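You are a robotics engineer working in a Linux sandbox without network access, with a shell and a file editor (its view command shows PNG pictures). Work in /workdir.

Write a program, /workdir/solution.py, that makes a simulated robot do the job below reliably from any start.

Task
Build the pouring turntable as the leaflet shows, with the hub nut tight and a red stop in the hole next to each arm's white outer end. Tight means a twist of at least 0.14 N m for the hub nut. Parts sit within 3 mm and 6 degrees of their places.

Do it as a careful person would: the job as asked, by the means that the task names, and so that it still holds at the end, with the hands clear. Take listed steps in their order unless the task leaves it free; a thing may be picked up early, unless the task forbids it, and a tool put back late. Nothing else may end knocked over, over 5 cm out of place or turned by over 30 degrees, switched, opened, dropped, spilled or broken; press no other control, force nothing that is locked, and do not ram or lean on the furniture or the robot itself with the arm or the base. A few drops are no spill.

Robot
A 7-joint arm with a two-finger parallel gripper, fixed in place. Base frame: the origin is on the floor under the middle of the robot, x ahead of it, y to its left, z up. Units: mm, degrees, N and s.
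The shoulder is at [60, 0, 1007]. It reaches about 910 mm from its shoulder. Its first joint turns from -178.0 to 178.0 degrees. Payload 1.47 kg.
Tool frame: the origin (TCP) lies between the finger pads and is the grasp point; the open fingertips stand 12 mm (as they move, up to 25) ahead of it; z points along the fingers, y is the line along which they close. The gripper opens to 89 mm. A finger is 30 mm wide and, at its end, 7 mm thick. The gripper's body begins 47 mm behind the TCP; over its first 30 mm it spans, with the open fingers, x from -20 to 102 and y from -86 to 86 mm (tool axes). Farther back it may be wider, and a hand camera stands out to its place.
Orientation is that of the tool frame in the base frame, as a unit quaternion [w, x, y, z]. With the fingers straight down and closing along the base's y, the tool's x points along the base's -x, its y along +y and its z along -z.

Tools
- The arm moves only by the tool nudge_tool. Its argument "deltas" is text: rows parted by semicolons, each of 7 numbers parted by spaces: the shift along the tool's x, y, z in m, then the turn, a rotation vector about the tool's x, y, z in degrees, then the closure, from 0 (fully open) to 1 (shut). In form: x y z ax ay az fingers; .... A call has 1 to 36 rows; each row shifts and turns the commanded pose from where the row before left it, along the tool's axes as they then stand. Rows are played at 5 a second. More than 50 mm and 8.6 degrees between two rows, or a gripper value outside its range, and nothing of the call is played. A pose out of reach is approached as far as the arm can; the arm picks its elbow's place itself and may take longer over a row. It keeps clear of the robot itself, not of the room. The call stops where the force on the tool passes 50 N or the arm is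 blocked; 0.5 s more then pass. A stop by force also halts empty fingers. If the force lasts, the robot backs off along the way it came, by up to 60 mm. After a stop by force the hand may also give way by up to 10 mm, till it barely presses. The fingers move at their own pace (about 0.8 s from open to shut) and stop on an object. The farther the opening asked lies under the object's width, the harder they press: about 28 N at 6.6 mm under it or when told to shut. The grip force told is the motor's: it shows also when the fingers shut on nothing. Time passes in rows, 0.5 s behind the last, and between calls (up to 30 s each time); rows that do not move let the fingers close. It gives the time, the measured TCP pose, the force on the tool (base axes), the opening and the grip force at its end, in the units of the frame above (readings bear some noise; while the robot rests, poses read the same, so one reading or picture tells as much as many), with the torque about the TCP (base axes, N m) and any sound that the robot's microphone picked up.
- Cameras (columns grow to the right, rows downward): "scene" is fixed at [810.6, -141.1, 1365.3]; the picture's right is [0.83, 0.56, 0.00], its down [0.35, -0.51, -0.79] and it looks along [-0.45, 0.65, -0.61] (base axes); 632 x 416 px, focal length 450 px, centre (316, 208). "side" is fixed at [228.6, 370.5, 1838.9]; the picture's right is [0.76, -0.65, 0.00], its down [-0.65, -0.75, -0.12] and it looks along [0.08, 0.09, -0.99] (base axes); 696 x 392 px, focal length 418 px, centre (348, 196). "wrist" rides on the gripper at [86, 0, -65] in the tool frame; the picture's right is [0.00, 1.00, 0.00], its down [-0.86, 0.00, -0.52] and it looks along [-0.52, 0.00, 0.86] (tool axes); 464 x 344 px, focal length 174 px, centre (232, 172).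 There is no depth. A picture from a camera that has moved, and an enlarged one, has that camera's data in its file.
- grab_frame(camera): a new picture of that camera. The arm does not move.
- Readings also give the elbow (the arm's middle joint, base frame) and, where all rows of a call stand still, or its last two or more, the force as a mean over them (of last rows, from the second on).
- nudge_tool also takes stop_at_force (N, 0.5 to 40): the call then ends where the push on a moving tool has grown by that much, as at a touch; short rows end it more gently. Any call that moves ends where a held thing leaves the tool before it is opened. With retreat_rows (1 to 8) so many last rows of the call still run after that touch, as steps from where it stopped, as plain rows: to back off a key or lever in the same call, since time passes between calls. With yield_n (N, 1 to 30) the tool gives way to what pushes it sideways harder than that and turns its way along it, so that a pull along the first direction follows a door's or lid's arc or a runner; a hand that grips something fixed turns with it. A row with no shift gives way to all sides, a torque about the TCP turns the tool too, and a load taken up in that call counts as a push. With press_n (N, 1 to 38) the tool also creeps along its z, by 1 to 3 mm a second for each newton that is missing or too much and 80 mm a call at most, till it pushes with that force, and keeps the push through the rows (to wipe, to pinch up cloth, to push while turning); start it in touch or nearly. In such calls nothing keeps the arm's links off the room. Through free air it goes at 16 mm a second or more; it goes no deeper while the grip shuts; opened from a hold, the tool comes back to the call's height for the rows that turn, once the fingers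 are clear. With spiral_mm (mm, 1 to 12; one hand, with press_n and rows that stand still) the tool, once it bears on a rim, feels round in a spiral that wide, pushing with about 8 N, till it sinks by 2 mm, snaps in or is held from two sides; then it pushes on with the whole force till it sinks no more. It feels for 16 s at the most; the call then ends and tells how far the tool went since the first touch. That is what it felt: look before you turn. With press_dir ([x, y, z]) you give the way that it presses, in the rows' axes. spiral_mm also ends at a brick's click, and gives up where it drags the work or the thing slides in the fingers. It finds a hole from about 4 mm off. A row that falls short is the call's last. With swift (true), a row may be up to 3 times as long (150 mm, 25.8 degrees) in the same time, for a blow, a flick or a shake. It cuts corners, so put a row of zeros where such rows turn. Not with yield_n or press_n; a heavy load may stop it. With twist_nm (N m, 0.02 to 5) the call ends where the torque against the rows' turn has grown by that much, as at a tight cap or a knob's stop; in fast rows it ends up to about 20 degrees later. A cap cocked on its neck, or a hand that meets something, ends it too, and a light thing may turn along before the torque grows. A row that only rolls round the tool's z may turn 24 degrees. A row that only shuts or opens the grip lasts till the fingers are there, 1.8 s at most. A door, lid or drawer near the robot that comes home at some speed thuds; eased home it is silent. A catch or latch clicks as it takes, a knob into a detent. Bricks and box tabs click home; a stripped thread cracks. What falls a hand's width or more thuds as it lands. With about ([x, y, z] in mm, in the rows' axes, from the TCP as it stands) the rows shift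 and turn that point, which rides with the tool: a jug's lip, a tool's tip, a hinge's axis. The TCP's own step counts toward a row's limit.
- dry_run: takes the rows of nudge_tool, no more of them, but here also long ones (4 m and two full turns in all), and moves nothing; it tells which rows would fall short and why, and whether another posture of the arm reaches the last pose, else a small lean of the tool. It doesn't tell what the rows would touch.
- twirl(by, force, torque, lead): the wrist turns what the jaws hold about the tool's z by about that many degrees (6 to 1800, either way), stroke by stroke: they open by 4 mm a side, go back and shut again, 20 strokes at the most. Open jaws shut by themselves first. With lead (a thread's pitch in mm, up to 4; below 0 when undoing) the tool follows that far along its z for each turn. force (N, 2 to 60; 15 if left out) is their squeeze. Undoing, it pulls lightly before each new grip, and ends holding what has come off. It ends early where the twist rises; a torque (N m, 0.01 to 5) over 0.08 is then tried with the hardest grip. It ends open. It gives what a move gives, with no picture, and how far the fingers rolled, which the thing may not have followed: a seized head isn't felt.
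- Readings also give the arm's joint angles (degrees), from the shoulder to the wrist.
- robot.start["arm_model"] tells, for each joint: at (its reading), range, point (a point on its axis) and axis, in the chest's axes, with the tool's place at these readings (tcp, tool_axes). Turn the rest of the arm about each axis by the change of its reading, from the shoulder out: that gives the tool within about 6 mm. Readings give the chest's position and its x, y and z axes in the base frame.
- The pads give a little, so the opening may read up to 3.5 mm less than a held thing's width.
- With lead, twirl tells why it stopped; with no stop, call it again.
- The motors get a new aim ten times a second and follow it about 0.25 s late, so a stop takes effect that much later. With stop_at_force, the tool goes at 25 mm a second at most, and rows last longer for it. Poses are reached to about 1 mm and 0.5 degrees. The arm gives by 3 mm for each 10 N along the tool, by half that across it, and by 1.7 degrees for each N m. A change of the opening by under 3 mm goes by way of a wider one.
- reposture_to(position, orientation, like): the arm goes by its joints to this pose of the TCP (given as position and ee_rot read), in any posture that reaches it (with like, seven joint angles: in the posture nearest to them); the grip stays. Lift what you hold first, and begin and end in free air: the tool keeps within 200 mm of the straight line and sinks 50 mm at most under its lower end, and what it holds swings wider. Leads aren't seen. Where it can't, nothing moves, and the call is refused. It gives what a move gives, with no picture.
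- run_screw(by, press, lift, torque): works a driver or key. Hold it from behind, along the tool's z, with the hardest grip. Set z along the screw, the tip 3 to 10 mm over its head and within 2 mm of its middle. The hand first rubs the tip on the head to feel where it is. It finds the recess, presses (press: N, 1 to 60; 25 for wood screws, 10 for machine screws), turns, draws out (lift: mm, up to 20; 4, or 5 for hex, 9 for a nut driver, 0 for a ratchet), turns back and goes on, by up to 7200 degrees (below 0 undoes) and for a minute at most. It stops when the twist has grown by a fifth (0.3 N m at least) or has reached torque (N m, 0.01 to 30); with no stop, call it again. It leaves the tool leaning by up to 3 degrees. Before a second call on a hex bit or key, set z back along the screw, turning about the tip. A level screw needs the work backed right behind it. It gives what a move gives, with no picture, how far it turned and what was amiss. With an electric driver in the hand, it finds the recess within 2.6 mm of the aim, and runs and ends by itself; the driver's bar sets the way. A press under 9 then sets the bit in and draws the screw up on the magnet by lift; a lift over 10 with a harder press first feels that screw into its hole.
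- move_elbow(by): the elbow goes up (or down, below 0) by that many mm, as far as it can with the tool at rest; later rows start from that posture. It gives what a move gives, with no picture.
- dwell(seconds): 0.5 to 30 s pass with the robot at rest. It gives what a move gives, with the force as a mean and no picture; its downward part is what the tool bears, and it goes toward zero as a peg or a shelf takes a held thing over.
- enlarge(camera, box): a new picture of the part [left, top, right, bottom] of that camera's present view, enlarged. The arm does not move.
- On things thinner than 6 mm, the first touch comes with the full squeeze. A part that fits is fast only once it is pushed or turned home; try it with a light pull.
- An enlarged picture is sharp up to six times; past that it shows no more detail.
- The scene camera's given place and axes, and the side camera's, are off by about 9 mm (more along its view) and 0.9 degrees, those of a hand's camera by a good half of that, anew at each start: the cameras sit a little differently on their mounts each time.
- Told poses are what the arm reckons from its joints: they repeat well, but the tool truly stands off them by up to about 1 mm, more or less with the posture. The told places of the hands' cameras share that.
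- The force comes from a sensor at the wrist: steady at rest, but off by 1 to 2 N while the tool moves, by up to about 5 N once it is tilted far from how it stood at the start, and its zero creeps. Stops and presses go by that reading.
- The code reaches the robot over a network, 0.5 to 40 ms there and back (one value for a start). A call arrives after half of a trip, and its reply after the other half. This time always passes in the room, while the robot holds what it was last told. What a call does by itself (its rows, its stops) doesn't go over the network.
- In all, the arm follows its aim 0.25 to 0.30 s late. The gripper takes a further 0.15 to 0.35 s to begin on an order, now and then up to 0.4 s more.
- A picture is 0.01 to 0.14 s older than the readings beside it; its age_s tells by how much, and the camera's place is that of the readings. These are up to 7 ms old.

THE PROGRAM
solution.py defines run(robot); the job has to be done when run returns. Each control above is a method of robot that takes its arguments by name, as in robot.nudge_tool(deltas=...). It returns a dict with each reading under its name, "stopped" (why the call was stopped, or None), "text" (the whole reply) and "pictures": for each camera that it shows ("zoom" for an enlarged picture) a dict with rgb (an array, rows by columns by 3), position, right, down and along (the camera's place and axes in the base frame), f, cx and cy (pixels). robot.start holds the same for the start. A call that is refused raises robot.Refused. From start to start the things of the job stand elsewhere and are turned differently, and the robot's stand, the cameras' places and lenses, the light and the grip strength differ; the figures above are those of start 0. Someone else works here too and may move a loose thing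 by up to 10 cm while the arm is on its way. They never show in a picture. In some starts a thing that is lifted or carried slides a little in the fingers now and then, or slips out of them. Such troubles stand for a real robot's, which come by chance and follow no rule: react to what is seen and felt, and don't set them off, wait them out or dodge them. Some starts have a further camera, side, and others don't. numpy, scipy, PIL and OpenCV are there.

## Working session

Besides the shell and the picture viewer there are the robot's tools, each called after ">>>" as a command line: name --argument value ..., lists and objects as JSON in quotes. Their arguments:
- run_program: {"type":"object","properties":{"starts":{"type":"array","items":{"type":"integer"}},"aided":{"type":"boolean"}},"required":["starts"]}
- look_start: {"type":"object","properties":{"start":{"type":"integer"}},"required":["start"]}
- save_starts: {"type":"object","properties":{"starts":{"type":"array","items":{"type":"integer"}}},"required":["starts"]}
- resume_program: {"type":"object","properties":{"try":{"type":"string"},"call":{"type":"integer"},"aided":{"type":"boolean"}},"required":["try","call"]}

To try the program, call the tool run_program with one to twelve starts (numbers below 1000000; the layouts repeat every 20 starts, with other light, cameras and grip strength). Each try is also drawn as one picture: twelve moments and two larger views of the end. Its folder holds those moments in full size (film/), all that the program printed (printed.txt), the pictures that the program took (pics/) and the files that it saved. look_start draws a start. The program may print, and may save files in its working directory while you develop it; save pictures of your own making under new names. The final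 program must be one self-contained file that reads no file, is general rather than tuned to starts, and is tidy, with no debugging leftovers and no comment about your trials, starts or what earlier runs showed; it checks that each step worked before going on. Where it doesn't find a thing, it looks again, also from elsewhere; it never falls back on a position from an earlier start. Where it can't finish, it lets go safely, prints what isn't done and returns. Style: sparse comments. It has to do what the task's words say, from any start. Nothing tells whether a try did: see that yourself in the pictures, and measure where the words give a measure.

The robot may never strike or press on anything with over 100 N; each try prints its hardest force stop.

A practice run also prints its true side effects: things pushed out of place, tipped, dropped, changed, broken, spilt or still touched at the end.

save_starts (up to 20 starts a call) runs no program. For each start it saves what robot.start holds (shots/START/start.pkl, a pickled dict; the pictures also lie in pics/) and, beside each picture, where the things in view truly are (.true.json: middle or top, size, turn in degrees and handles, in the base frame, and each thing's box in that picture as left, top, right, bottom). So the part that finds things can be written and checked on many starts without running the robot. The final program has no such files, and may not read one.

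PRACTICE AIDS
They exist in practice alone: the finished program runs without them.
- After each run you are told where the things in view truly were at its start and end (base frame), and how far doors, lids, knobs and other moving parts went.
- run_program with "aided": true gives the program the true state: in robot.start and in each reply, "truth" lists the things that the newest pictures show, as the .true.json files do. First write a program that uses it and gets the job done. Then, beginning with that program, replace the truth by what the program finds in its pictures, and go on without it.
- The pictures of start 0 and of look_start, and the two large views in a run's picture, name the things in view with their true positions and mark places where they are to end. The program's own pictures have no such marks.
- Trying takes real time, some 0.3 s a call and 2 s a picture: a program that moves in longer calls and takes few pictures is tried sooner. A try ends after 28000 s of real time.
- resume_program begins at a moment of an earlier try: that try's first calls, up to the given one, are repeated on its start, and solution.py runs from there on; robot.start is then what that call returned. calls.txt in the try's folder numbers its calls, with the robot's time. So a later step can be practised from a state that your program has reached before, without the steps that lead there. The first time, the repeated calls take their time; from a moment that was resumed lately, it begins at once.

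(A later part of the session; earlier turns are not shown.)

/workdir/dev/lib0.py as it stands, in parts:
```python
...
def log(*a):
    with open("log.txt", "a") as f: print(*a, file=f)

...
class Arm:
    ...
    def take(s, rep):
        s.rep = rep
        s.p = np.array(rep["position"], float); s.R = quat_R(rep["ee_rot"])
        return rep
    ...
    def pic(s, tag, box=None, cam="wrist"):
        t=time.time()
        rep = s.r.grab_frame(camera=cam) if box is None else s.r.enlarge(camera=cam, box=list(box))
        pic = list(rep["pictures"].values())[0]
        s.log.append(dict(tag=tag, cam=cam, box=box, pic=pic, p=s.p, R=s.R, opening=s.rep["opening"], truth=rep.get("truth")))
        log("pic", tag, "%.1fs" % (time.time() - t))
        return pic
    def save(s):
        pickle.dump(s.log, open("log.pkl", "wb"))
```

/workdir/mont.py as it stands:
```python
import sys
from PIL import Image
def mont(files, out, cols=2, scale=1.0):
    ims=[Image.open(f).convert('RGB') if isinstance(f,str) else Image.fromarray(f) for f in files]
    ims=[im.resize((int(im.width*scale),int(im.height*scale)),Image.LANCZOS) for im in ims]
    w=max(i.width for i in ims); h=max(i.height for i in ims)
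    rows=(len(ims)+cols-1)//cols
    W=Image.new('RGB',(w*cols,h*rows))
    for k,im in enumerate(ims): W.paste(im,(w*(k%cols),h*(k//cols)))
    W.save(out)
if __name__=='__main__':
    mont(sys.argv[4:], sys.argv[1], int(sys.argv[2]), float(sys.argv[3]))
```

View /tmp/a.png

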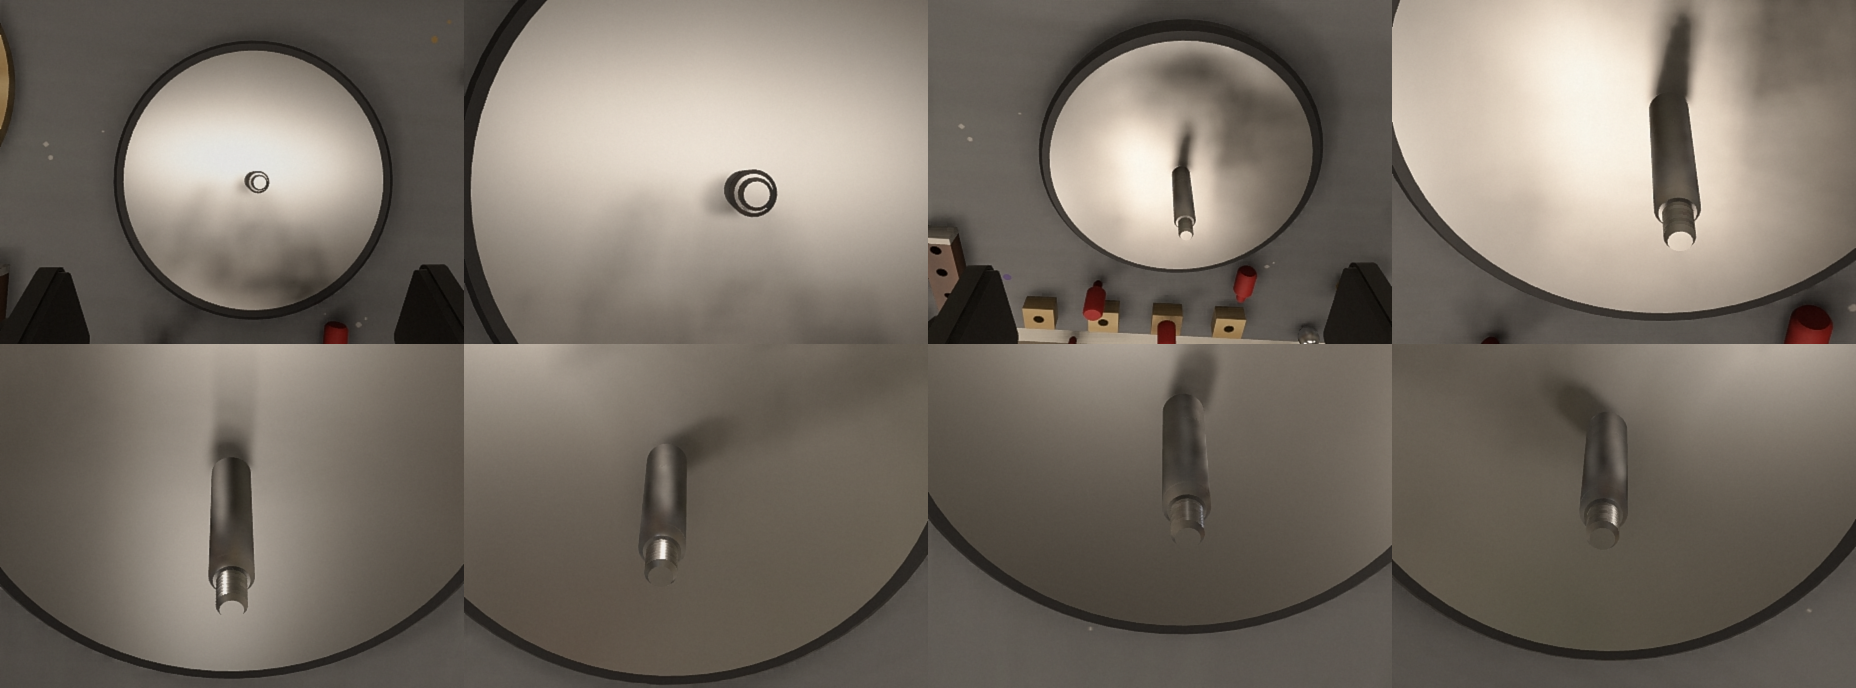

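View /tmp/b.png

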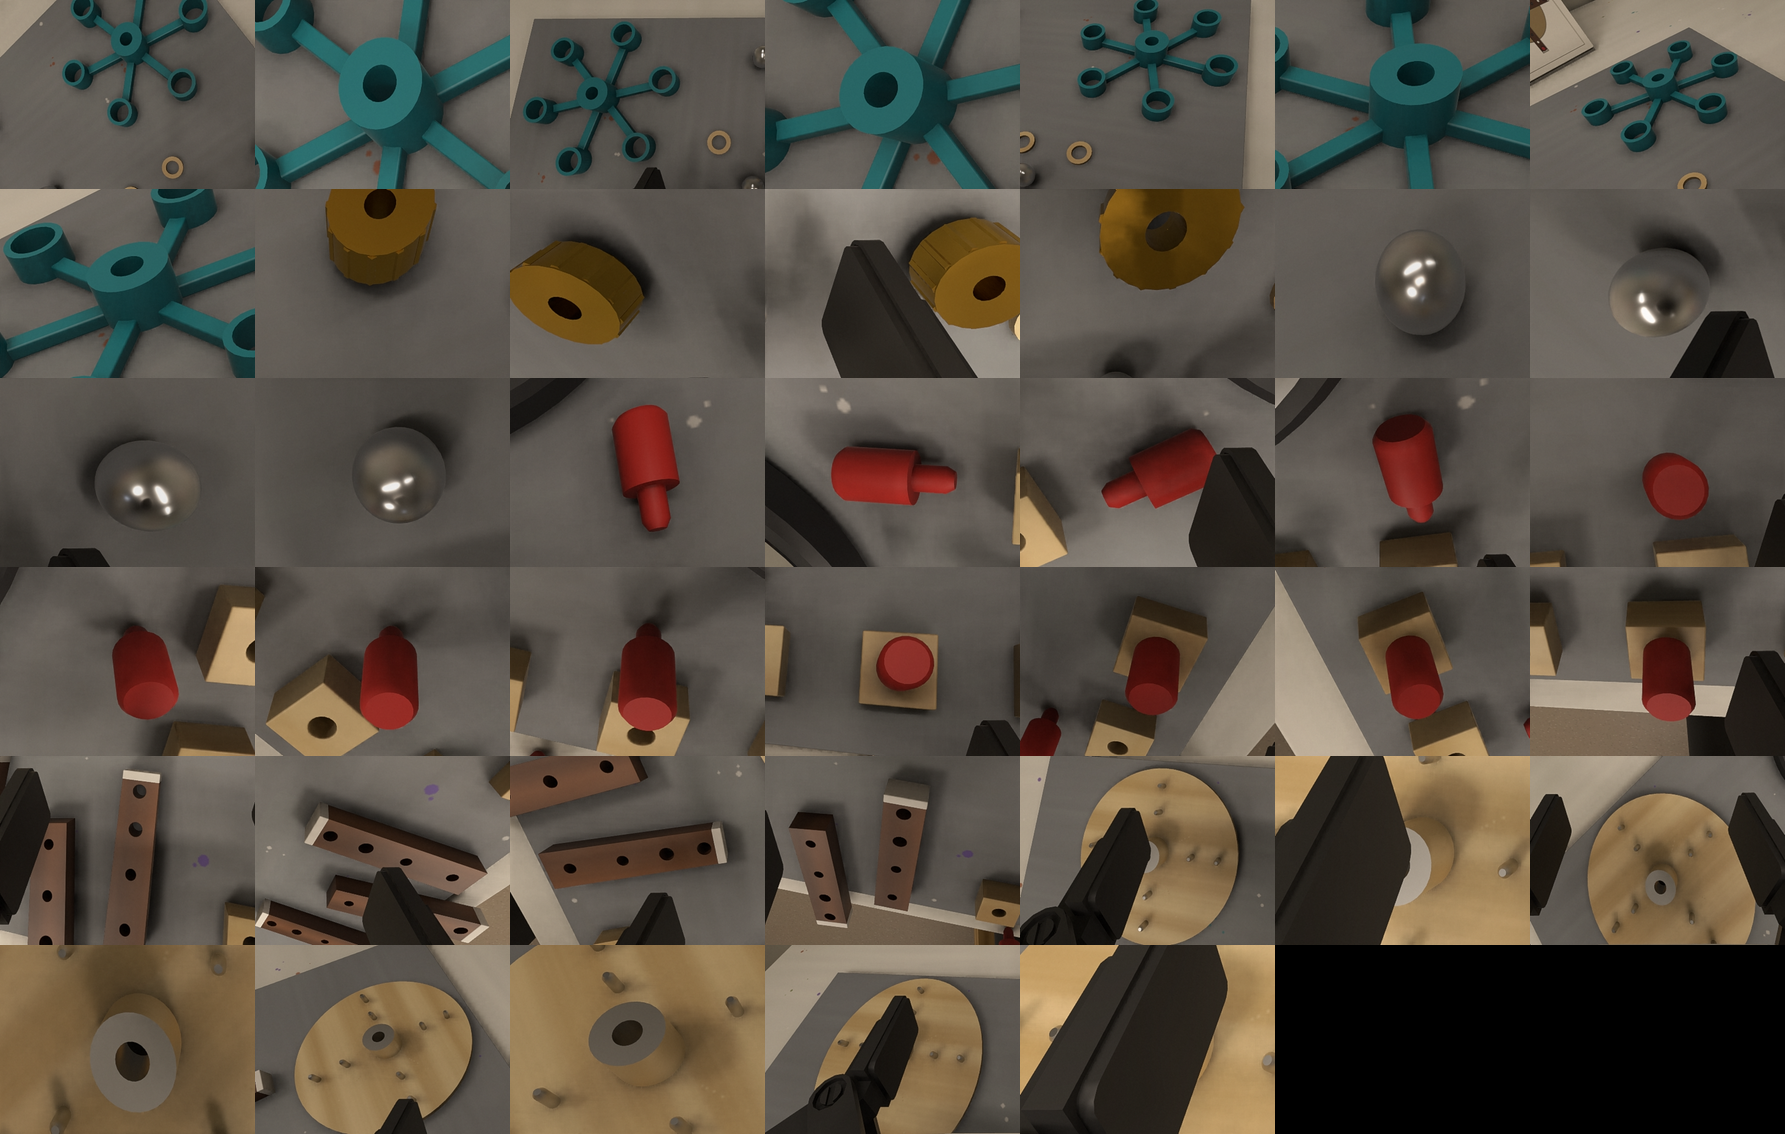

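```bash
cd /workdir/dev && cat > vis0.py <<'EOF'
import numpy as np, cv2, pickle
from scipy.spatial.transform import Rotation as Rot
from scipy.optimize import least_squares
from scipy.ndimage import gaussian_filter1d

def rot(v): return cv2.Rodrigues(np.asarray(v, float))[0]
def unit(v): return v / np.linalg.norm(v, axis=-1, keepdims=True)

class View:
    mount = np.zeros(6)
    def __init__(s, pic):
        s.rgb = pic["rgb"]; s.img = s.rgb.astype(np.float32)
        s.p0 = np.array(pic["position"], float)
        u, _, vt = np.linalg.svd(np.column_stack([pic["right"], pic["down"], pic["along"]]))
        s.R0 = u @ vt
        s.f, s.c = pic["f"], np.array([pic["cx"], pic["cy"]]) - 0.5
    @property
    def eye(s): return s.p0 + s.R0 @ s.mount[:3]
    @property
    def R(s): return s.R0 @ rot(np.radians(s.mount[3:]))
    def px(s, X):
        q = (X - s.eye) @ s.R
        return s.c + s.f * q[..., :2] / q[..., 2:]
    def at(s, uv, z):
        d = np.append((np.array(uv) - s.c) / s.f, 1) @ s.R.T
        return s.eye + d * (z - s.eye[2]) / d[2]

def circle(c, r, n=60, a0=0, a1=2*np.pi):
    a = a0 + (np.arange(n) + .5) * (a1 - a0) / n
    d = np.column_stack([np.cos(a), np.sin(a), 0 * a])
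    return np.hstack([np.array(c) + r * d, d[:, [1, 0, 2]] * [-1, 1, 0]])
def line(a, b, n=10):
    a, b = np.array(a, float), np.array(b, float)
    t = (np.arange(n)[:, None] + .5) / n
    return np.hstack([a + t * (b - a), np.tile(unit(b - a), (n, 1))])
def flanks(eye, r, z0, z1, n=10):
    a = np.arctan2(eye[1], eye[0]); b = np.arccos(min(1, r / np.hypot(eye[0], eye[1])))
    return np.vstack([line([r*np.cos(a+s*b), r*np.sin(a+s*b), z0], [r*np.cos(a+s*b), r*np.sin(a+s*b), z1], n) for s in (1, -1)])
def near_arc(eye, r, z, n=20, half=1.3, far=False):
    a = np.arctan2(eye[1], eye[0]) + far * np.pi
    return circle([0, 0, z], r, n, a - half, a + half)
def place(fn, R, p, eye):
    m = fn(R.T @ (eye - p))
    return np.hstack([m[:, :3] @ R.T + p, m[:, 3:] @ R.T])

def edges(v, m, span):
    uv = v.px(m[:, :3]); t = unit(v.px(m[:, :3] + 0.1 * m[:, 3:]) - uv); n = t[:, ::-1] * [1, -1]
    s = np.arange(-span - 2, span + 2.01, 0.5)
    prof = 0
    for k in (-1.5, 0, 1.5):
        P = (uv + k * t)[:, None] + s[None, :, None] * n[:, None]
        prof = prof + cv2.remap(v.img, P[..., 0].astype(np.float32), P[..., 1].astype(np.float32), cv2.INTER_LINEAR, borderMode=cv2.BORDER_REPLICATE) / 3
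    g = np.linalg.norm(gaussian_filter1d(prof, 1.5, axis=1, order=1), axis=2) * 2
    peak = (g >= np.roll(g, 1, 1)) & (g >= np.roll(g, -1, 1)) & (np.abs(s) <= span)
    k = np.argmax(peak * g * np.exp(-0.5 * (s / span) ** 2), 1).clip(1, len(s) - 2); i = np.arange(len(k))
    a, b, c = g[i, k - 1], g[i, k], g[i, k + 1]
    d = s[k] + 0.25 * (a - c) / np.minimum(a - 2 * b + c, -1e-6)
    h, w = v.img.shape[:2]
    ok = peak[i, k] & (b > 2.5) & (uv > 3).all(1) & (uv < [w - 4, h - 4]).all(1)
    return uv + d[:, None] * n, n, ok * np.minimum(b / 8, 1)

def fit(views, model, x, spans=(12, 6, 3, 2), prior=None):
    x = np.array(x, float)
    for span in spans:
        E = [edges(v, model(x, v), span) for v in views]
        def res(x):
            r = []
            for v, (t, n, w) in zip(views, E):
                m = model(x, v)
                r.append(w * ((v.px(m[:, :3]) - t) * n).sum(1))
            if prior: r.append(prior(x))
            return np.concatenate(r)
        sol = least_squares(res, x, loss="cauchy", f_scale=max(0.4, span / 5), x_scale=1.0, max_nfev=15, diff_step=None)
        x = sol.x
    model(x, views[0])
    r = sol.fun; out = []; k = 0
    for t, n, w in E:
        rr = r[k:k + len(w)][w > 0] / w[w > 0]; k += len(w)
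        out.append((round(float((w > 0).mean()), 2), round(float(np.median(np.abs(rr))), 2) if len(rr) else -1))
    return x, out

def draw(v, m, scale=1):
    im = cv2.resize(v.rgb, None, fx=scale, fy=scale, interpolation=cv2.INTER_CUBIC)
    for u in (v.px(m[:, :3]) + .5) * scale - .5:
        cv2.circle(im, tuple(int(round(k)) for k in np.clip(u, -9999, 9999)), 1, (0, 255, 0), -1)
    return im
EOF
cat > cal0.py <<'EOF'
import sys; sys.path.insert(0,'..')
from vis0 import *
from mont import mont
np.set_printoptions(precision=2, suppress=True, linewidth=200)
for i in range(0,20,5):
    d=pickle.load(open(f'../shots/{i}/start.pkl','rb')); p=d['pictures']['wrist']; q=d['ee_rot']
    R=Rot.from_quat([q[1],q[2],q[3],q[0]]).as_matrix()
    print(R.T@(p['position']-np.array(d['position'])), np.round(R.T@p['along'],4).tolist())
L=pickle.load(open('../runs/004_start0/log.pkl','rb'))
V=[View(l['pic']) for l in L]
B=[v for v,l in zip(V,L) if l['tag']=='base']
v=B[1]; print(v.at((254,181),761), v.at((384,181),761))
c=v.at((254,181),761)
X=[]
for v in B:
    x,o=fit([v],lambda x,v: circle([x[0],x[1],x[2]],88,120),c,spans=(8,6,4,2))
    print(x,o)
mont([draw(v,circle(c,88)) for v in B[:8]],'/tmp/a.png',4,0.8)
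EOF
python3 cal0.py
```

```text
[ 85.86   0.33 -65.36] [-0.5178, 0.0007, 0.8555]
[ 86.8   -0.45 -65.5 ] [-0.5171, -0.0012, 0.8559]
[ 85.07  -0.86 -65.97] [-0.517, -0.0003, 0.856]
[ 85.7  -0.2 -65.4] [-0.5166, 0.0, 0.8562]
[391.75 554.55 761.  ] [456.88 499.98 761.  ]
[391.73 555.11 743.55] [(1.0, 0.05)]
[391.99 554.95 751.23] [(1.0, 0.05)]
[388.14 551.84 753.47] [(1.0, 0.05)]
[395.95 555.9  752.92] [(1.0, 0.09)]
[388.45 556.93 761.49] [(0.83, 0.42)]
[390.08 556.22 760.91] [(0.86, 0.54)]
[390.21 558.07 761.51] [(0.83, 0.49)]
[389.47 555.56 762.43] [(0.82, 0.54)]
[389.46 554.32 762.15] [(0.78, 0.7)]
[392.9  553.44 760.55] [(0.87, 0.53)]
[394.07 556.03 762.02] [(0.9, 0.54)]
```

View /tmp/a.png

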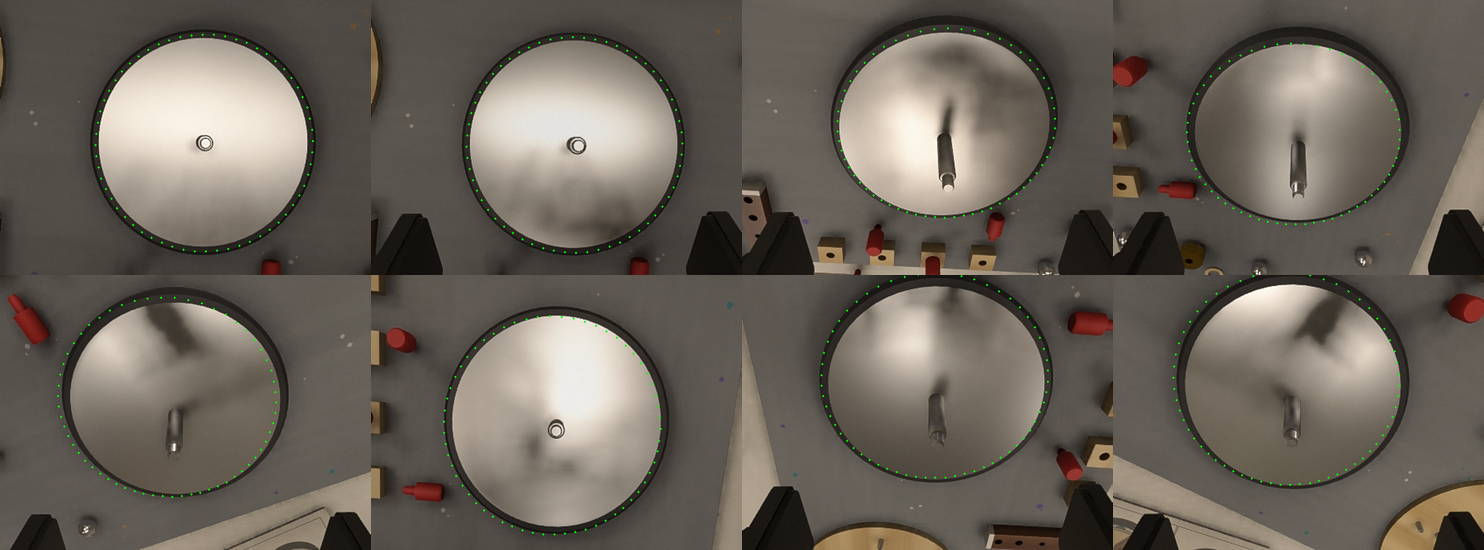

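```bash
cd /workdir/dev && python3 - <<'EOF'
s=open('vis0.py').read()
s=s.replace("def edges(v, m, span):","def edges(v, m, span, tone=None):")
s=s.replace("""    g = np.linalg.norm(gaussian_filter1d(prof, 1.5, axis=1, order=1), axis=2) * 2
""","""    g = gaussian_filter1d(prof, 1.5, axis=1, order=1) * 2
    g = np.linalg.norm(g, axis=2) if tone is None else g @ np.array(tone, float)
""")
s=s.replace("spans=(12, 6, 3, 2), prior=None)","spans=(12, 6, 3, 2), prior=None, tone=None)").replace("edges(v, model(x, v), span)","edges(v, model(x, v), span, tone)")
open('vis0.py','w').write(s)
EOF
cat > cal0.py <<'EOF'
import sys; sys.path.insert(0,'..')
from vis0 import *
from mont import mont
np.set_printoptions(precision=2, suppress=True, linewidth=200)
L=pickle.load(open('../runs/004_start0/log.pkl','rb'))
V=[View(l['pic']) for l in L]
for l,v in list(zip(L,V))[1::9]: print(l['R'].T@(v.p0-l['p']), np.degrees(Rot.from_matrix(l['R'].T@v.R0).as_rotvec()))
B=[v for v,l in zip(V,L) if l['tag']=='base']
c=np.array([391.7,554.5,761])
for v in B:
    x,o=fit([v],lambda x,v: circle([x[0],x[1],x[2]],85,120),c,spans=(15,6,4,2),tone=(-.6,-.6,-.6))
    print(x,o)
def model(x,v):
    View.mount=x[4:]
    return circle(x[:3],x[3],120)
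x,o=fit(B,model,[*c,85,0,0,0,0,0,0],spans=(15,8,4,3),tone=(-.6,-.6,-.6))
print(x,o)
for v in B:
    y,o=fit([v],lambda y,v: circle(y,x[3],120),c,spans=(15,6,4,2),tone=(-.6,-.6,-.6))
    print(y-x[:3],o)
EOF
python3 cal0.py
```

```text
[ 87.13   0.05 -65.17] [-24.39 -24.35  87.58]
[ 86.25   0.67 -65.22] [-24.4  -24.36  87.55]
[ 86.34  -0.61 -65.72] [-24.41 -24.36  87.48]
[ 87.43  -0.46 -64.62] [-24.31 -24.4   87.54]
[ 87.3    0.24 -65.03] [-24.34 -24.48  87.56]
[ 86.    -0.84 -65.46] [-24.39 -24.35  87.54]
[ 87.01   0.53 -65.32] [-24.39 -24.4   87.64]
[ 86.89  -0.   -65.98] [-24.46 -24.38  87.46]
[390.85 556.57 790.6 ] [(1.0, 0.05)]
[391.1  556.42 777.91] [(1.0, 0.05)]
[397.13 565.12 775.91] [(0.92, 0.11)]
[382.86 566.9  775.38] [(0.85, 0.12)]
[380.14 557.86 776.23] [(1.0, 0.13)]
[390.13 560.59 784.01] [(1.0, 0.05)]
[395.09 550.42 775.85] [(0.92, 0.08)]
[385.55 550.85 776.43] [(0.91, 0.09)]
[386.04 555.43 781.82] [(0.93, 0.05)]
[383.38 549.69 773.54] [(0.88, 0.21)]
[394.59 556.7  771.  ] [(0.96, 0.05)]
[389.33 558.01 757.54  91.71  -2.43  -0.69   1.97  -0.01  -0.09   0.63] [(1.0, 0.08), (1.0, 0.47), (0.92, 0.21), (0.87, 0.19), (1.0, 0.21), (1.0, 0.06), (0.92, 0.18), (0.91, 0.19), (0.93, 0.19), (1.0, 0.95), (0.96, 0.14)]
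[-0.06 -0.01 -0.04] [(1.0, 0.04)]
[ 0.43 -0.28 -0.34] [(1.0, 0.05)]
[-0.04  0.37  0.33] [(0.91, 0.07)]
[-0.04 -0.09 -0.24] [(0.85, 0.09)]
[-0.07 -0.04 -0.24] [(1.0, 0.11)]
[-0.    0.05 -0.15] [(1.0, 0.05)]
[ 0.16 -0.09  0.23] [(0.91, 0.15)]
[0.25 0.13 0.02] [(0.91, 0.11)]
[-0.15  0.15  0.23] [(0.93, 0.04)]
[0.72 0.02 0.24] [(0.89, 0.09)]
[-0.08 -0.05 -0.05] [(0.96, 0.08)]
```

```bash
cd /workdir/dev && sed -i 's/tone=(-.6,-.6,-.6)/tone=(.6,.6,.6)/g' cal0.py && python3 cal0.py | tail -12 && cat > t.py <<'EOF'
from vis0 import *
np.set_printoptions(precision=2, suppress=True, linewidth=200)
for run in ('003','004'):
    L=pickle.load(open(f'../runs/{run}_start0/log.pkl','rb'))
    V=[View(l['pic']) for l in L]
    m=np.mean([l['R'].T@(v.p0-l['p']) for l,v in zip(L,V)],0); print(m)
    for l,v in list(zip(L,V))[:(5 if run=='003' else 16)]: print(l['tag'], l['p'], v.p0-l['p']-l['R']@m, l['R'].T@(v.p0-l['p'])-m)
EOF
python3 t.py
```

```text
[389.39 558.   762.15  83.99  -2.43  -0.3    1.35   0.03  -0.07   0.54] [(1.0, 0.08), (1.0, 0.5), (1.0, 0.24), (1.0, 0.21), (1.0, 0.12), (1.0, 0.09), (1.0, 0.1), (1.0, 0.25), (1.0, 0.2), (1.0, 0.52), (1.0, 0.23)]
[-0.05 -0.05  0.14] [(1.0, 0.04)]
[ 0.29 -0.4  -0.3 ] [(1.0, 0.04)]
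[-0.04  0.43  0.28] [(1.0, 0.06)]
[-0.04 -0.1  -0.35] [(1.0, 0.05)]
[-0.   -0.   -0.23] [(1.0, 0.06)]
[-0.08  0.06  0.06] [(1.0, 0.04)]
[ 0.11 -0.02  0.11] [(1.0, 0.12)]
[0.24 0.11 0.07] [(1.0, 0.08)]
[-0.16  0.16  0.27] [(1.0, 0.06)]
[ 0.37 -0.18  0.25] [(1.0, 0.1)]
[-0.12 -0.15 -0.04] [(1.0, 0.07)]
[ 87.19  -0.13 -64.96]
high [ 331.2  398.9 1100. ] [-0.21  0.07 -0.19] [-0.17 -0.21  0.12]
z [ 331.2  398.9 1100. ] [-0.41  0.17 -0.29] [-0.26 -0.43  0.18]
z [ 331.2  398.9 1100. ] [-0.41  0.17 -0.19] [-0.21 -0.43  0.09]
fingers0 [ 330.4  399.6 1099.8] [ 0.17 -0.07  0.14] [ 0.12  0.18 -0.09]
fingers0.25 [ 330.4  399.6 1099.8] [ 0.17 -0.07  0.14] [ 0.12  0.18 -0.09]
[ 86.82  -0.08 -65.17]
calfull [ 357.5  536.3 1084.4] [0.27 0.13 0.16] [0.32 0.13 0.  ]
base [ 357.5  536.3 1084.4] [0.27 0.13 0.16] [0.32 0.13 0.  ]
spindle [ 357.5  536.3 1084.4] [0.27 0.13 0.16] [0.32 0.13 0.  ]
calfull [356.9 536.  914.6] [ 0.64  0.17 -0.01] [0.46 0.38 0.28]
base [356.9 536.  914.6] [ 0.74  0.17 -0.01] [0.51 0.46 0.32]
spindle [356.9 536.  914.6] [ 0.74  0.17 -0.01] [0.51 0.46 0.32]
calfull [410.2 599.  914.2] [0.13 0.28 0.29] [ 0.3  -0.08 -0.28]
base [410.2 599.  914.2] [0.13 0.28 0.29] [ 0.3  -0.08 -0.28]
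spindle [410.2 599.  914.2] [0.13 0.28 0.29] [ 0.3  -0.08 -0.28]
calfull [350.  594.3 914.1] [0.92 0.21 0.15] [-0.57  0.75 -0.15]
base [350.  594.3 914.1] [0.92 0.21 0.05] [-0.57  0.75 -0.05]
spindle [350.  594.3 914.1] [0.92 0.21 0.05] [-0.57  0.75 -0.05]
calfull [360.8 558.5 924.4] [1.   0.81 0.53] [-1.21  0.42 -0.52]
base [360.8 558.5 924.4] [0.9  0.91 0.53] [-1.15  0.55 -0.52]
spindle [360.8 558.5 924.4] [0.8  0.91 0.53] [-1.06  0.58 -0.52]
calfull [ 423.4  532.4 1004.5] [ 0.91  0.38 -0.16] [-0.48  0.88 -0.  ]
```

```bash
cd /workdir/dev && cat > geo.py <<'EOF'
import sys; sys.path.insert(0,'..')
from vis0 import *
from mont import mont
np.set_printoptions(precision=2, suppress=True, linewidth=200)
L=pickle.load(open('../runs/004_start0/log.pkl','rb'))
V=[View(l['pic']) for l in L]
A=np.vstack([np.hstack([l['R'],np.eye(3)]) for l in L]); b=np.concatenate([v.p0-l['p'] for l,v in zip(L,V)])
s=np.linalg.lstsq(A,b,rcond=None)[0]; print('nominal',s,(A@s-b).std())
print(np.round(Rot.from_matrix([l['R'].T@v.R0 for l,v in zip(L,V)]).mean().as_matrix(),4).tolist())
View.mount=np.array([-2.43,-0.3,1.35,0.03,-0.07,0.54])
def T(*tags): return [v for v,l in zip(V,L) if l['tag'] in tags]
ims=[]
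def multi(name,views,fn,x0,spans=(10,5,3,2),show=2,loose=True,**k):
    # per-view shift absorbs pose error
    n=len(x0)
    idx={id(v):i for i,v in enumerate(views)}
    def model(x,v):
        m=fn(x[:n],v).copy(); m[:,:3]+=x[n+3*idx[id(v)]:n+3*idx[id(v)]+3]; return m
    x,o=fit(views,model,list(x0)+[0]*(3*len(views)),spans=spans,prior=lambda x: x[n:]*1.5,**k)
    print(name,x[:n],o, 'shift',np.abs(x[n:]).max().round(2))
    for v in views[:show]: ims.append(draw(v,model(x,v)))
    return x[:n]
I=np.eye(3)
def Rz(a): return rot([0,0,np.radians(a)])
if __name__=='__main__':
    C=np.array([389.39,558,762.15])
    multi('spindle r,r2,zs,rtip,ztip',T('spindle')[2:8],lambda x,v: place(lambda e: np.vstack([flanks(e,x[0],3,40,20),flanks(e,x[1],56,62,6),circle([0,0,x[3]],x[2],30),near_arc(e,x[5],x[4],10,1.0,True)]),I,C,v.eye),[6,4,3.3,68,52,5],show=4)
    def cage(x,e):
        out=[circle([0,0,x[4]],x[5],40),circle([0,0,x[4]],x[6],30)]
        for k in range(6):
            d=Rz(60*k)[:,0]
            out+= [circle(d*x[7]+[0,0,x[8]],x[9],24),circle(d*x[7]+[0,0,x[8]],x[10],24)]
            n=Rz(60*k)[:,1]
            out+=[line(d*20+s*n*x[11]+[0,0,x[12]],d*50+s*n*x[11]+[0,0,x[12]],8) for s in (1,-1)]
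        return np.vstack(out)
    multi('cage',T('cage','cagehub'),lambda x,v: place(lambda e:cage(x,e),Rz(x[3]),np.array([x[0],x[1],741]),v.eye),[662,341,741,61,16,16,6.3,68,11,13.5,10.2,4,6],spans=(6,4,3,2))
    def platter(x,e):
        out=[circle([0,0,x[4]],x[5],40),circle([0,0,x[4]],x[6],30),circle([0,0,x[7]],x[8],100)]
        for k in range(4):
            d=Rz(90*k)[:,0]
            for r in x[9:11]:
                out.append(place(lambda e:flanks(e,x[11],10,16,4),I,d*r,e))
        return np.vstack(out)
    multi('platter',[V[i] for i in (67,68,69,70,65)],lambda x,v: place(lambda e:platter(x,e),Rz(x[3]),np.array([x[0],x[1],741]),v.eye),[233,778,741,-45,30,16,6.3,8,95,44,74,3],spans=(6,4,3,2))
    def arm(x,e):
        h=x[4]
        out=[line([-50,s*x[5],h],[45,s*x[5],h],20) for s in (1,-1)]+[line([t,-10,h],[t,10,h],8) for t in (-52,x[6],x[7])]
        out+=[circle([t,0,h],r,20) for t,r in zip(x[8:12],x[12:16])]
        return np.vstack(out)
    multi('arm',T('arm'),lambda x,v: place(lambda e:arm(x,e),Rz(x[3]),np.array([x[0],x[1],741]),v.eye),[176,595,741,45,14,12,47,52,-38,-8,18,40,3.3,3.3,4.3,4.3],spans=(10,6,3,2))
    mont(ims,'/tmp/a.png',4,1.0)
EOF
python3 geo.py
```

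```text
nominal [ 86.31  -0.01 -64.71   0.57   0.45   0.76] 0.23469184245280714
[[0.0006, -0.856, -0.517], [1.0, 0.0006, 0.0001], [0.0002, -0.517, 0.856]]
spindle r,r2,zs,rtip,ztip [ 5.94  3.93  3.03 67.28 50.1   6.19] [(0.73, 0.18), (0.65, 0.12), (0.63, 0.1), (1.0, 0.05), (0.61, 0.28), (0.92, 0.22)] shift 6.52
cage [  662.87   340.09 83893.72    60.53    16.59    16.05     6.48    68.19    11.57    13.43    10.07     3.87     5.16] [(0.81, 0.13), (0.36, 0.19), (0.99, 0.11), (0.31, 0.15), (0.95, 0.16), (0.37, 0.23), (0.98, 0.15), (0.51, 0.22)] shift 0.74
platter [    231.13     778.43 -103036.72     -45.15      26.        16.23       6.45       3.57      96.73      44.74      75.33       3.01] [(0.8, 0.13), (0.36, 0.14), (0.92, 0.11), (0.44, 0.09), (0.73, 0.08)] shift 1.86
arm [ 177.4   594.82 1695.34   44.89   15.91   11.94   46.05   51.52  -39.14   -9.29   16.6    39.49    3.25    3.26    4.26    4.27] [(0.94, 0.11), (0.98, 0.09), (1.0, 0.05), (1.0, 0.1)] shift 1.01
```

View /tmp/a.png

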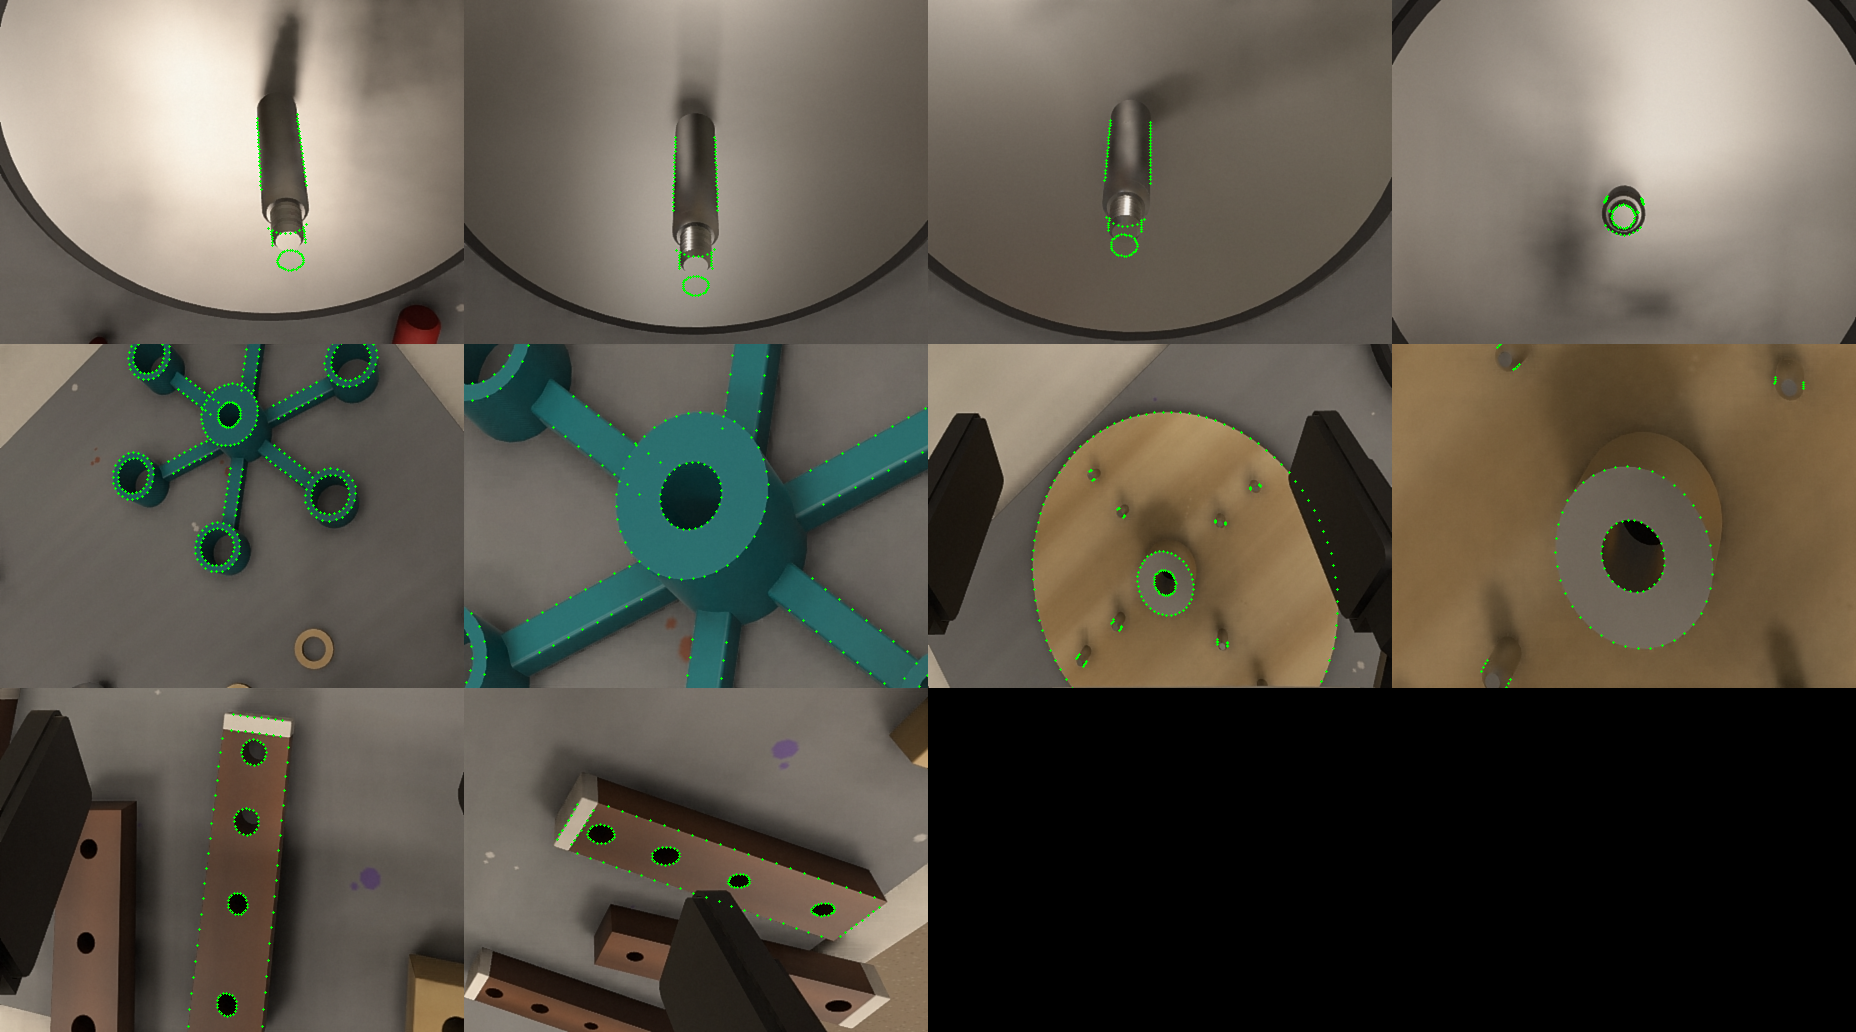

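```bash
cd /workdir/dev && cat > geo2.py <<'EOF'
from geo import *
C=np.array([389.39,558,762.15])
S=T('spindle')
def side_view(v,C,w=20,z0=-5,z1=70,s=6):
    # rectify on the vertical plane through the axis, facing the camera
    d=v.eye-C; d[2]=0; d=unit(d); n=np.array([-d[1],d[0],0])
    a,z=np.meshgrid(np.arange(-w,w,1/s),np.arange(z1,z0,-1/s))
    uv=v.px(C+a[...,None]*n+z[...,None]*np.array([0,0,1.])).astype(np.float32)
    im=cv2.remap(v.rgb,uv[...,0],uv[...,1],cv2.INTER_CUBIC)
    for zz in range(0,int(z1),5):
        y=int((z1-zz)*s); cv2.line(im,(0,y),(25 if zz%10==0 else 12,y),(0,255,0),1)
        if zz%10==0: cv2.putText(im,str(zz),(26,y+4),0,0.4,(0,255,0))
    for aa in range(-w,w,2): cv2.line(im,(int((aa+w)*s),0),(int((aa+w)*s),8 if aa%10 else 16),(0,255,0),1)
    return im
multi('spindle r,r2,rtip,ztip',[S[i] for i in (2,3,4,6,7)],lambda x,v: place(lambda e: np.vstack([flanks(e,x[0],3,40,20),flanks(e,x[1],51,57,6),circle([0,0,x[3]],x[2],30)]),I,C,v.eye),[6,4,3,61],spans=(5,3,2),show=0)
out=[side_view(S[2],C),side_view(S[3],C)]
N=T('nut')
print(N[0].at((260,25),755), N[1].at((100,215),755),N[3].at((265,75),755))
x=multi('nut x,y,h,r,rh',N,lambda x,v: place(lambda e: np.vstack([circle([0,0,x[2]],x[3],40),circle([0,0,x[2]],x[4],30)]),I,np.array([x[0],x[1],741]),v.eye),[*N[1].at((100,215),755)[:2],14,14,4.3],spans=(25,15,8,4,2),show=4)
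def stop(x,e):
    return np.vstack([circle([0,0,x[2]],x[3],30),flanks(e,x[4],14,31,10),near_arc(e,x[4],x[5],14,1.2)])
x=multi('stop',T('stop')[1:],lambda x,v: place(lambda e: stop(x,e),I,np.array([x[0],x[1],741]),v.eye),[262,511,34,6.8,8,12],spans=(15,8,4,2),show=2)
Ly=T('lying')
def ly(x,v):
    R=Rz(x[3])@rot([0,np.radians(x[4]),0])
    return place(lambda e: np.vstack([flanks(e,8,14,31,10),flanks(e,x[5],5,10,6),near_arc(e,8,x[6],10,1.0),near_arc(e,x[7],x[8],10,1.0)]),R,np.array(x[:3]),v.eye)
x=multi('lying',Ly,ly,[345,422,749,45,90,4,12,2.5,0],spans=(20,10,5,3),show=2)
R=Rz(x[3])@rot([0,np.radians(x[4]),0])
v=Ly[1]; ax=R[:,2]; n=unit(np.cross(ax,v.eye-x[:3])); s=10
a,z=np.meshgrid(np.arange(-12,12,1/s),np.arange(40,-5,-1/s)); uv=v.px(x[:3]+a[...,None]*n+z[...,None]*ax).astype(np.float32)
im=cv2.remap(v.rgb,uv[...,0],uv[...,1],cv2.INTER_CUBIC)
for zz in range(0,40,2): cv2.line(im,(0,(40-zz)*s),(25 if zz%10==0 else 12,(40-zz)*s),(0,255,0),1)
out.append(im)
P=np.array([231.7,777.5,741]); 
x=multi('platter',[V[i] for i in (67,68,69,70,65)],lambda x,v: place(lambda e:np.vstack([circle([0,0,x[3]],x[4],40),circle([0,0,x[3]],x[5],30),circle([0,0,8],95,100),near_arc(e,x[4],x[6],20,1.0)]),I,np.array(x[:3]),v.eye),[231,778,738,30,16,6.3,8],spans=(8,4,3,2),show=0)
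for k in (0,1,3): out.append(side_view(V[70],x[:3]+Rz(-45+90*k)[:,0]*44,12,-5,40,10))
out.append(side_view(V[38],np.array([662.87,340.09,741.5]),20,-8,30,10))
mont(out,'/tmp/b.png',7,1.0)
mont(ims,'/tmp/a.png',4,0.7)
from PIL import Image
a=Image.open('/tmp/a.png'); b=Image.open('/tmp/b.png'); b=b.resize((1900,int(b.height*1900/b.width))); W=Image.new('RGB',(1900,a.height+b.height)); W.paste(a,(0,0)); W.paste(b,(0,a.height)); W.save('/tmp/a.png')
EOF
python3 geo2.py
```

```text
nominal [ 86.31  -0.01 -64.71   0.57   0.45   0.76] 0.23469184245280714
[[0.0006, -0.856, -0.517], [1.0, 0.0006, 0.0001], [0.0002, -0.517, 0.856]]
spindle r,r2,rtip,ztip [ 5.94  3.93  2.96 60.66] [(1.0, 0.25), (0.89, 0.08), (0.94, 0.14), (0.87, 0.28), (0.94, 0.24)] shift 3.43
[431.38 367.28 755.  ] [429.07 378.4  755.  ] [425.79 370.26 755.  ]
nut x,y,h,r,rh [429.04 374.49   3.96  14.74   4.34] [(0.07, 0.41), (0.91, 0.12), (0.19, 0.38), (0.14, 0.23)] shift 13.04
stop [261.86 511.24  35.38   6.46   7.98  13.43] [(0.97, 0.14), (0.92, 0.11), (1.0, 0.18)] shift 0.48
lying [ 429.29  507.63  749.38   45.14   90.36    3.67 -108.19    2.68 -120.06] [(0.38, 0.04), (0.31, 0.64), (0.38, 0.04), (0.37, 0.1)] shift 2.65
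platter [234.13 777.71 741.15  29.99  15.94   6.34   8.  ] [(0.77, 0.13), (0.47, 0.1), (0.93, 0.1), (0.46, 0.08), (0.68, 0.07)] shift 1.05
```

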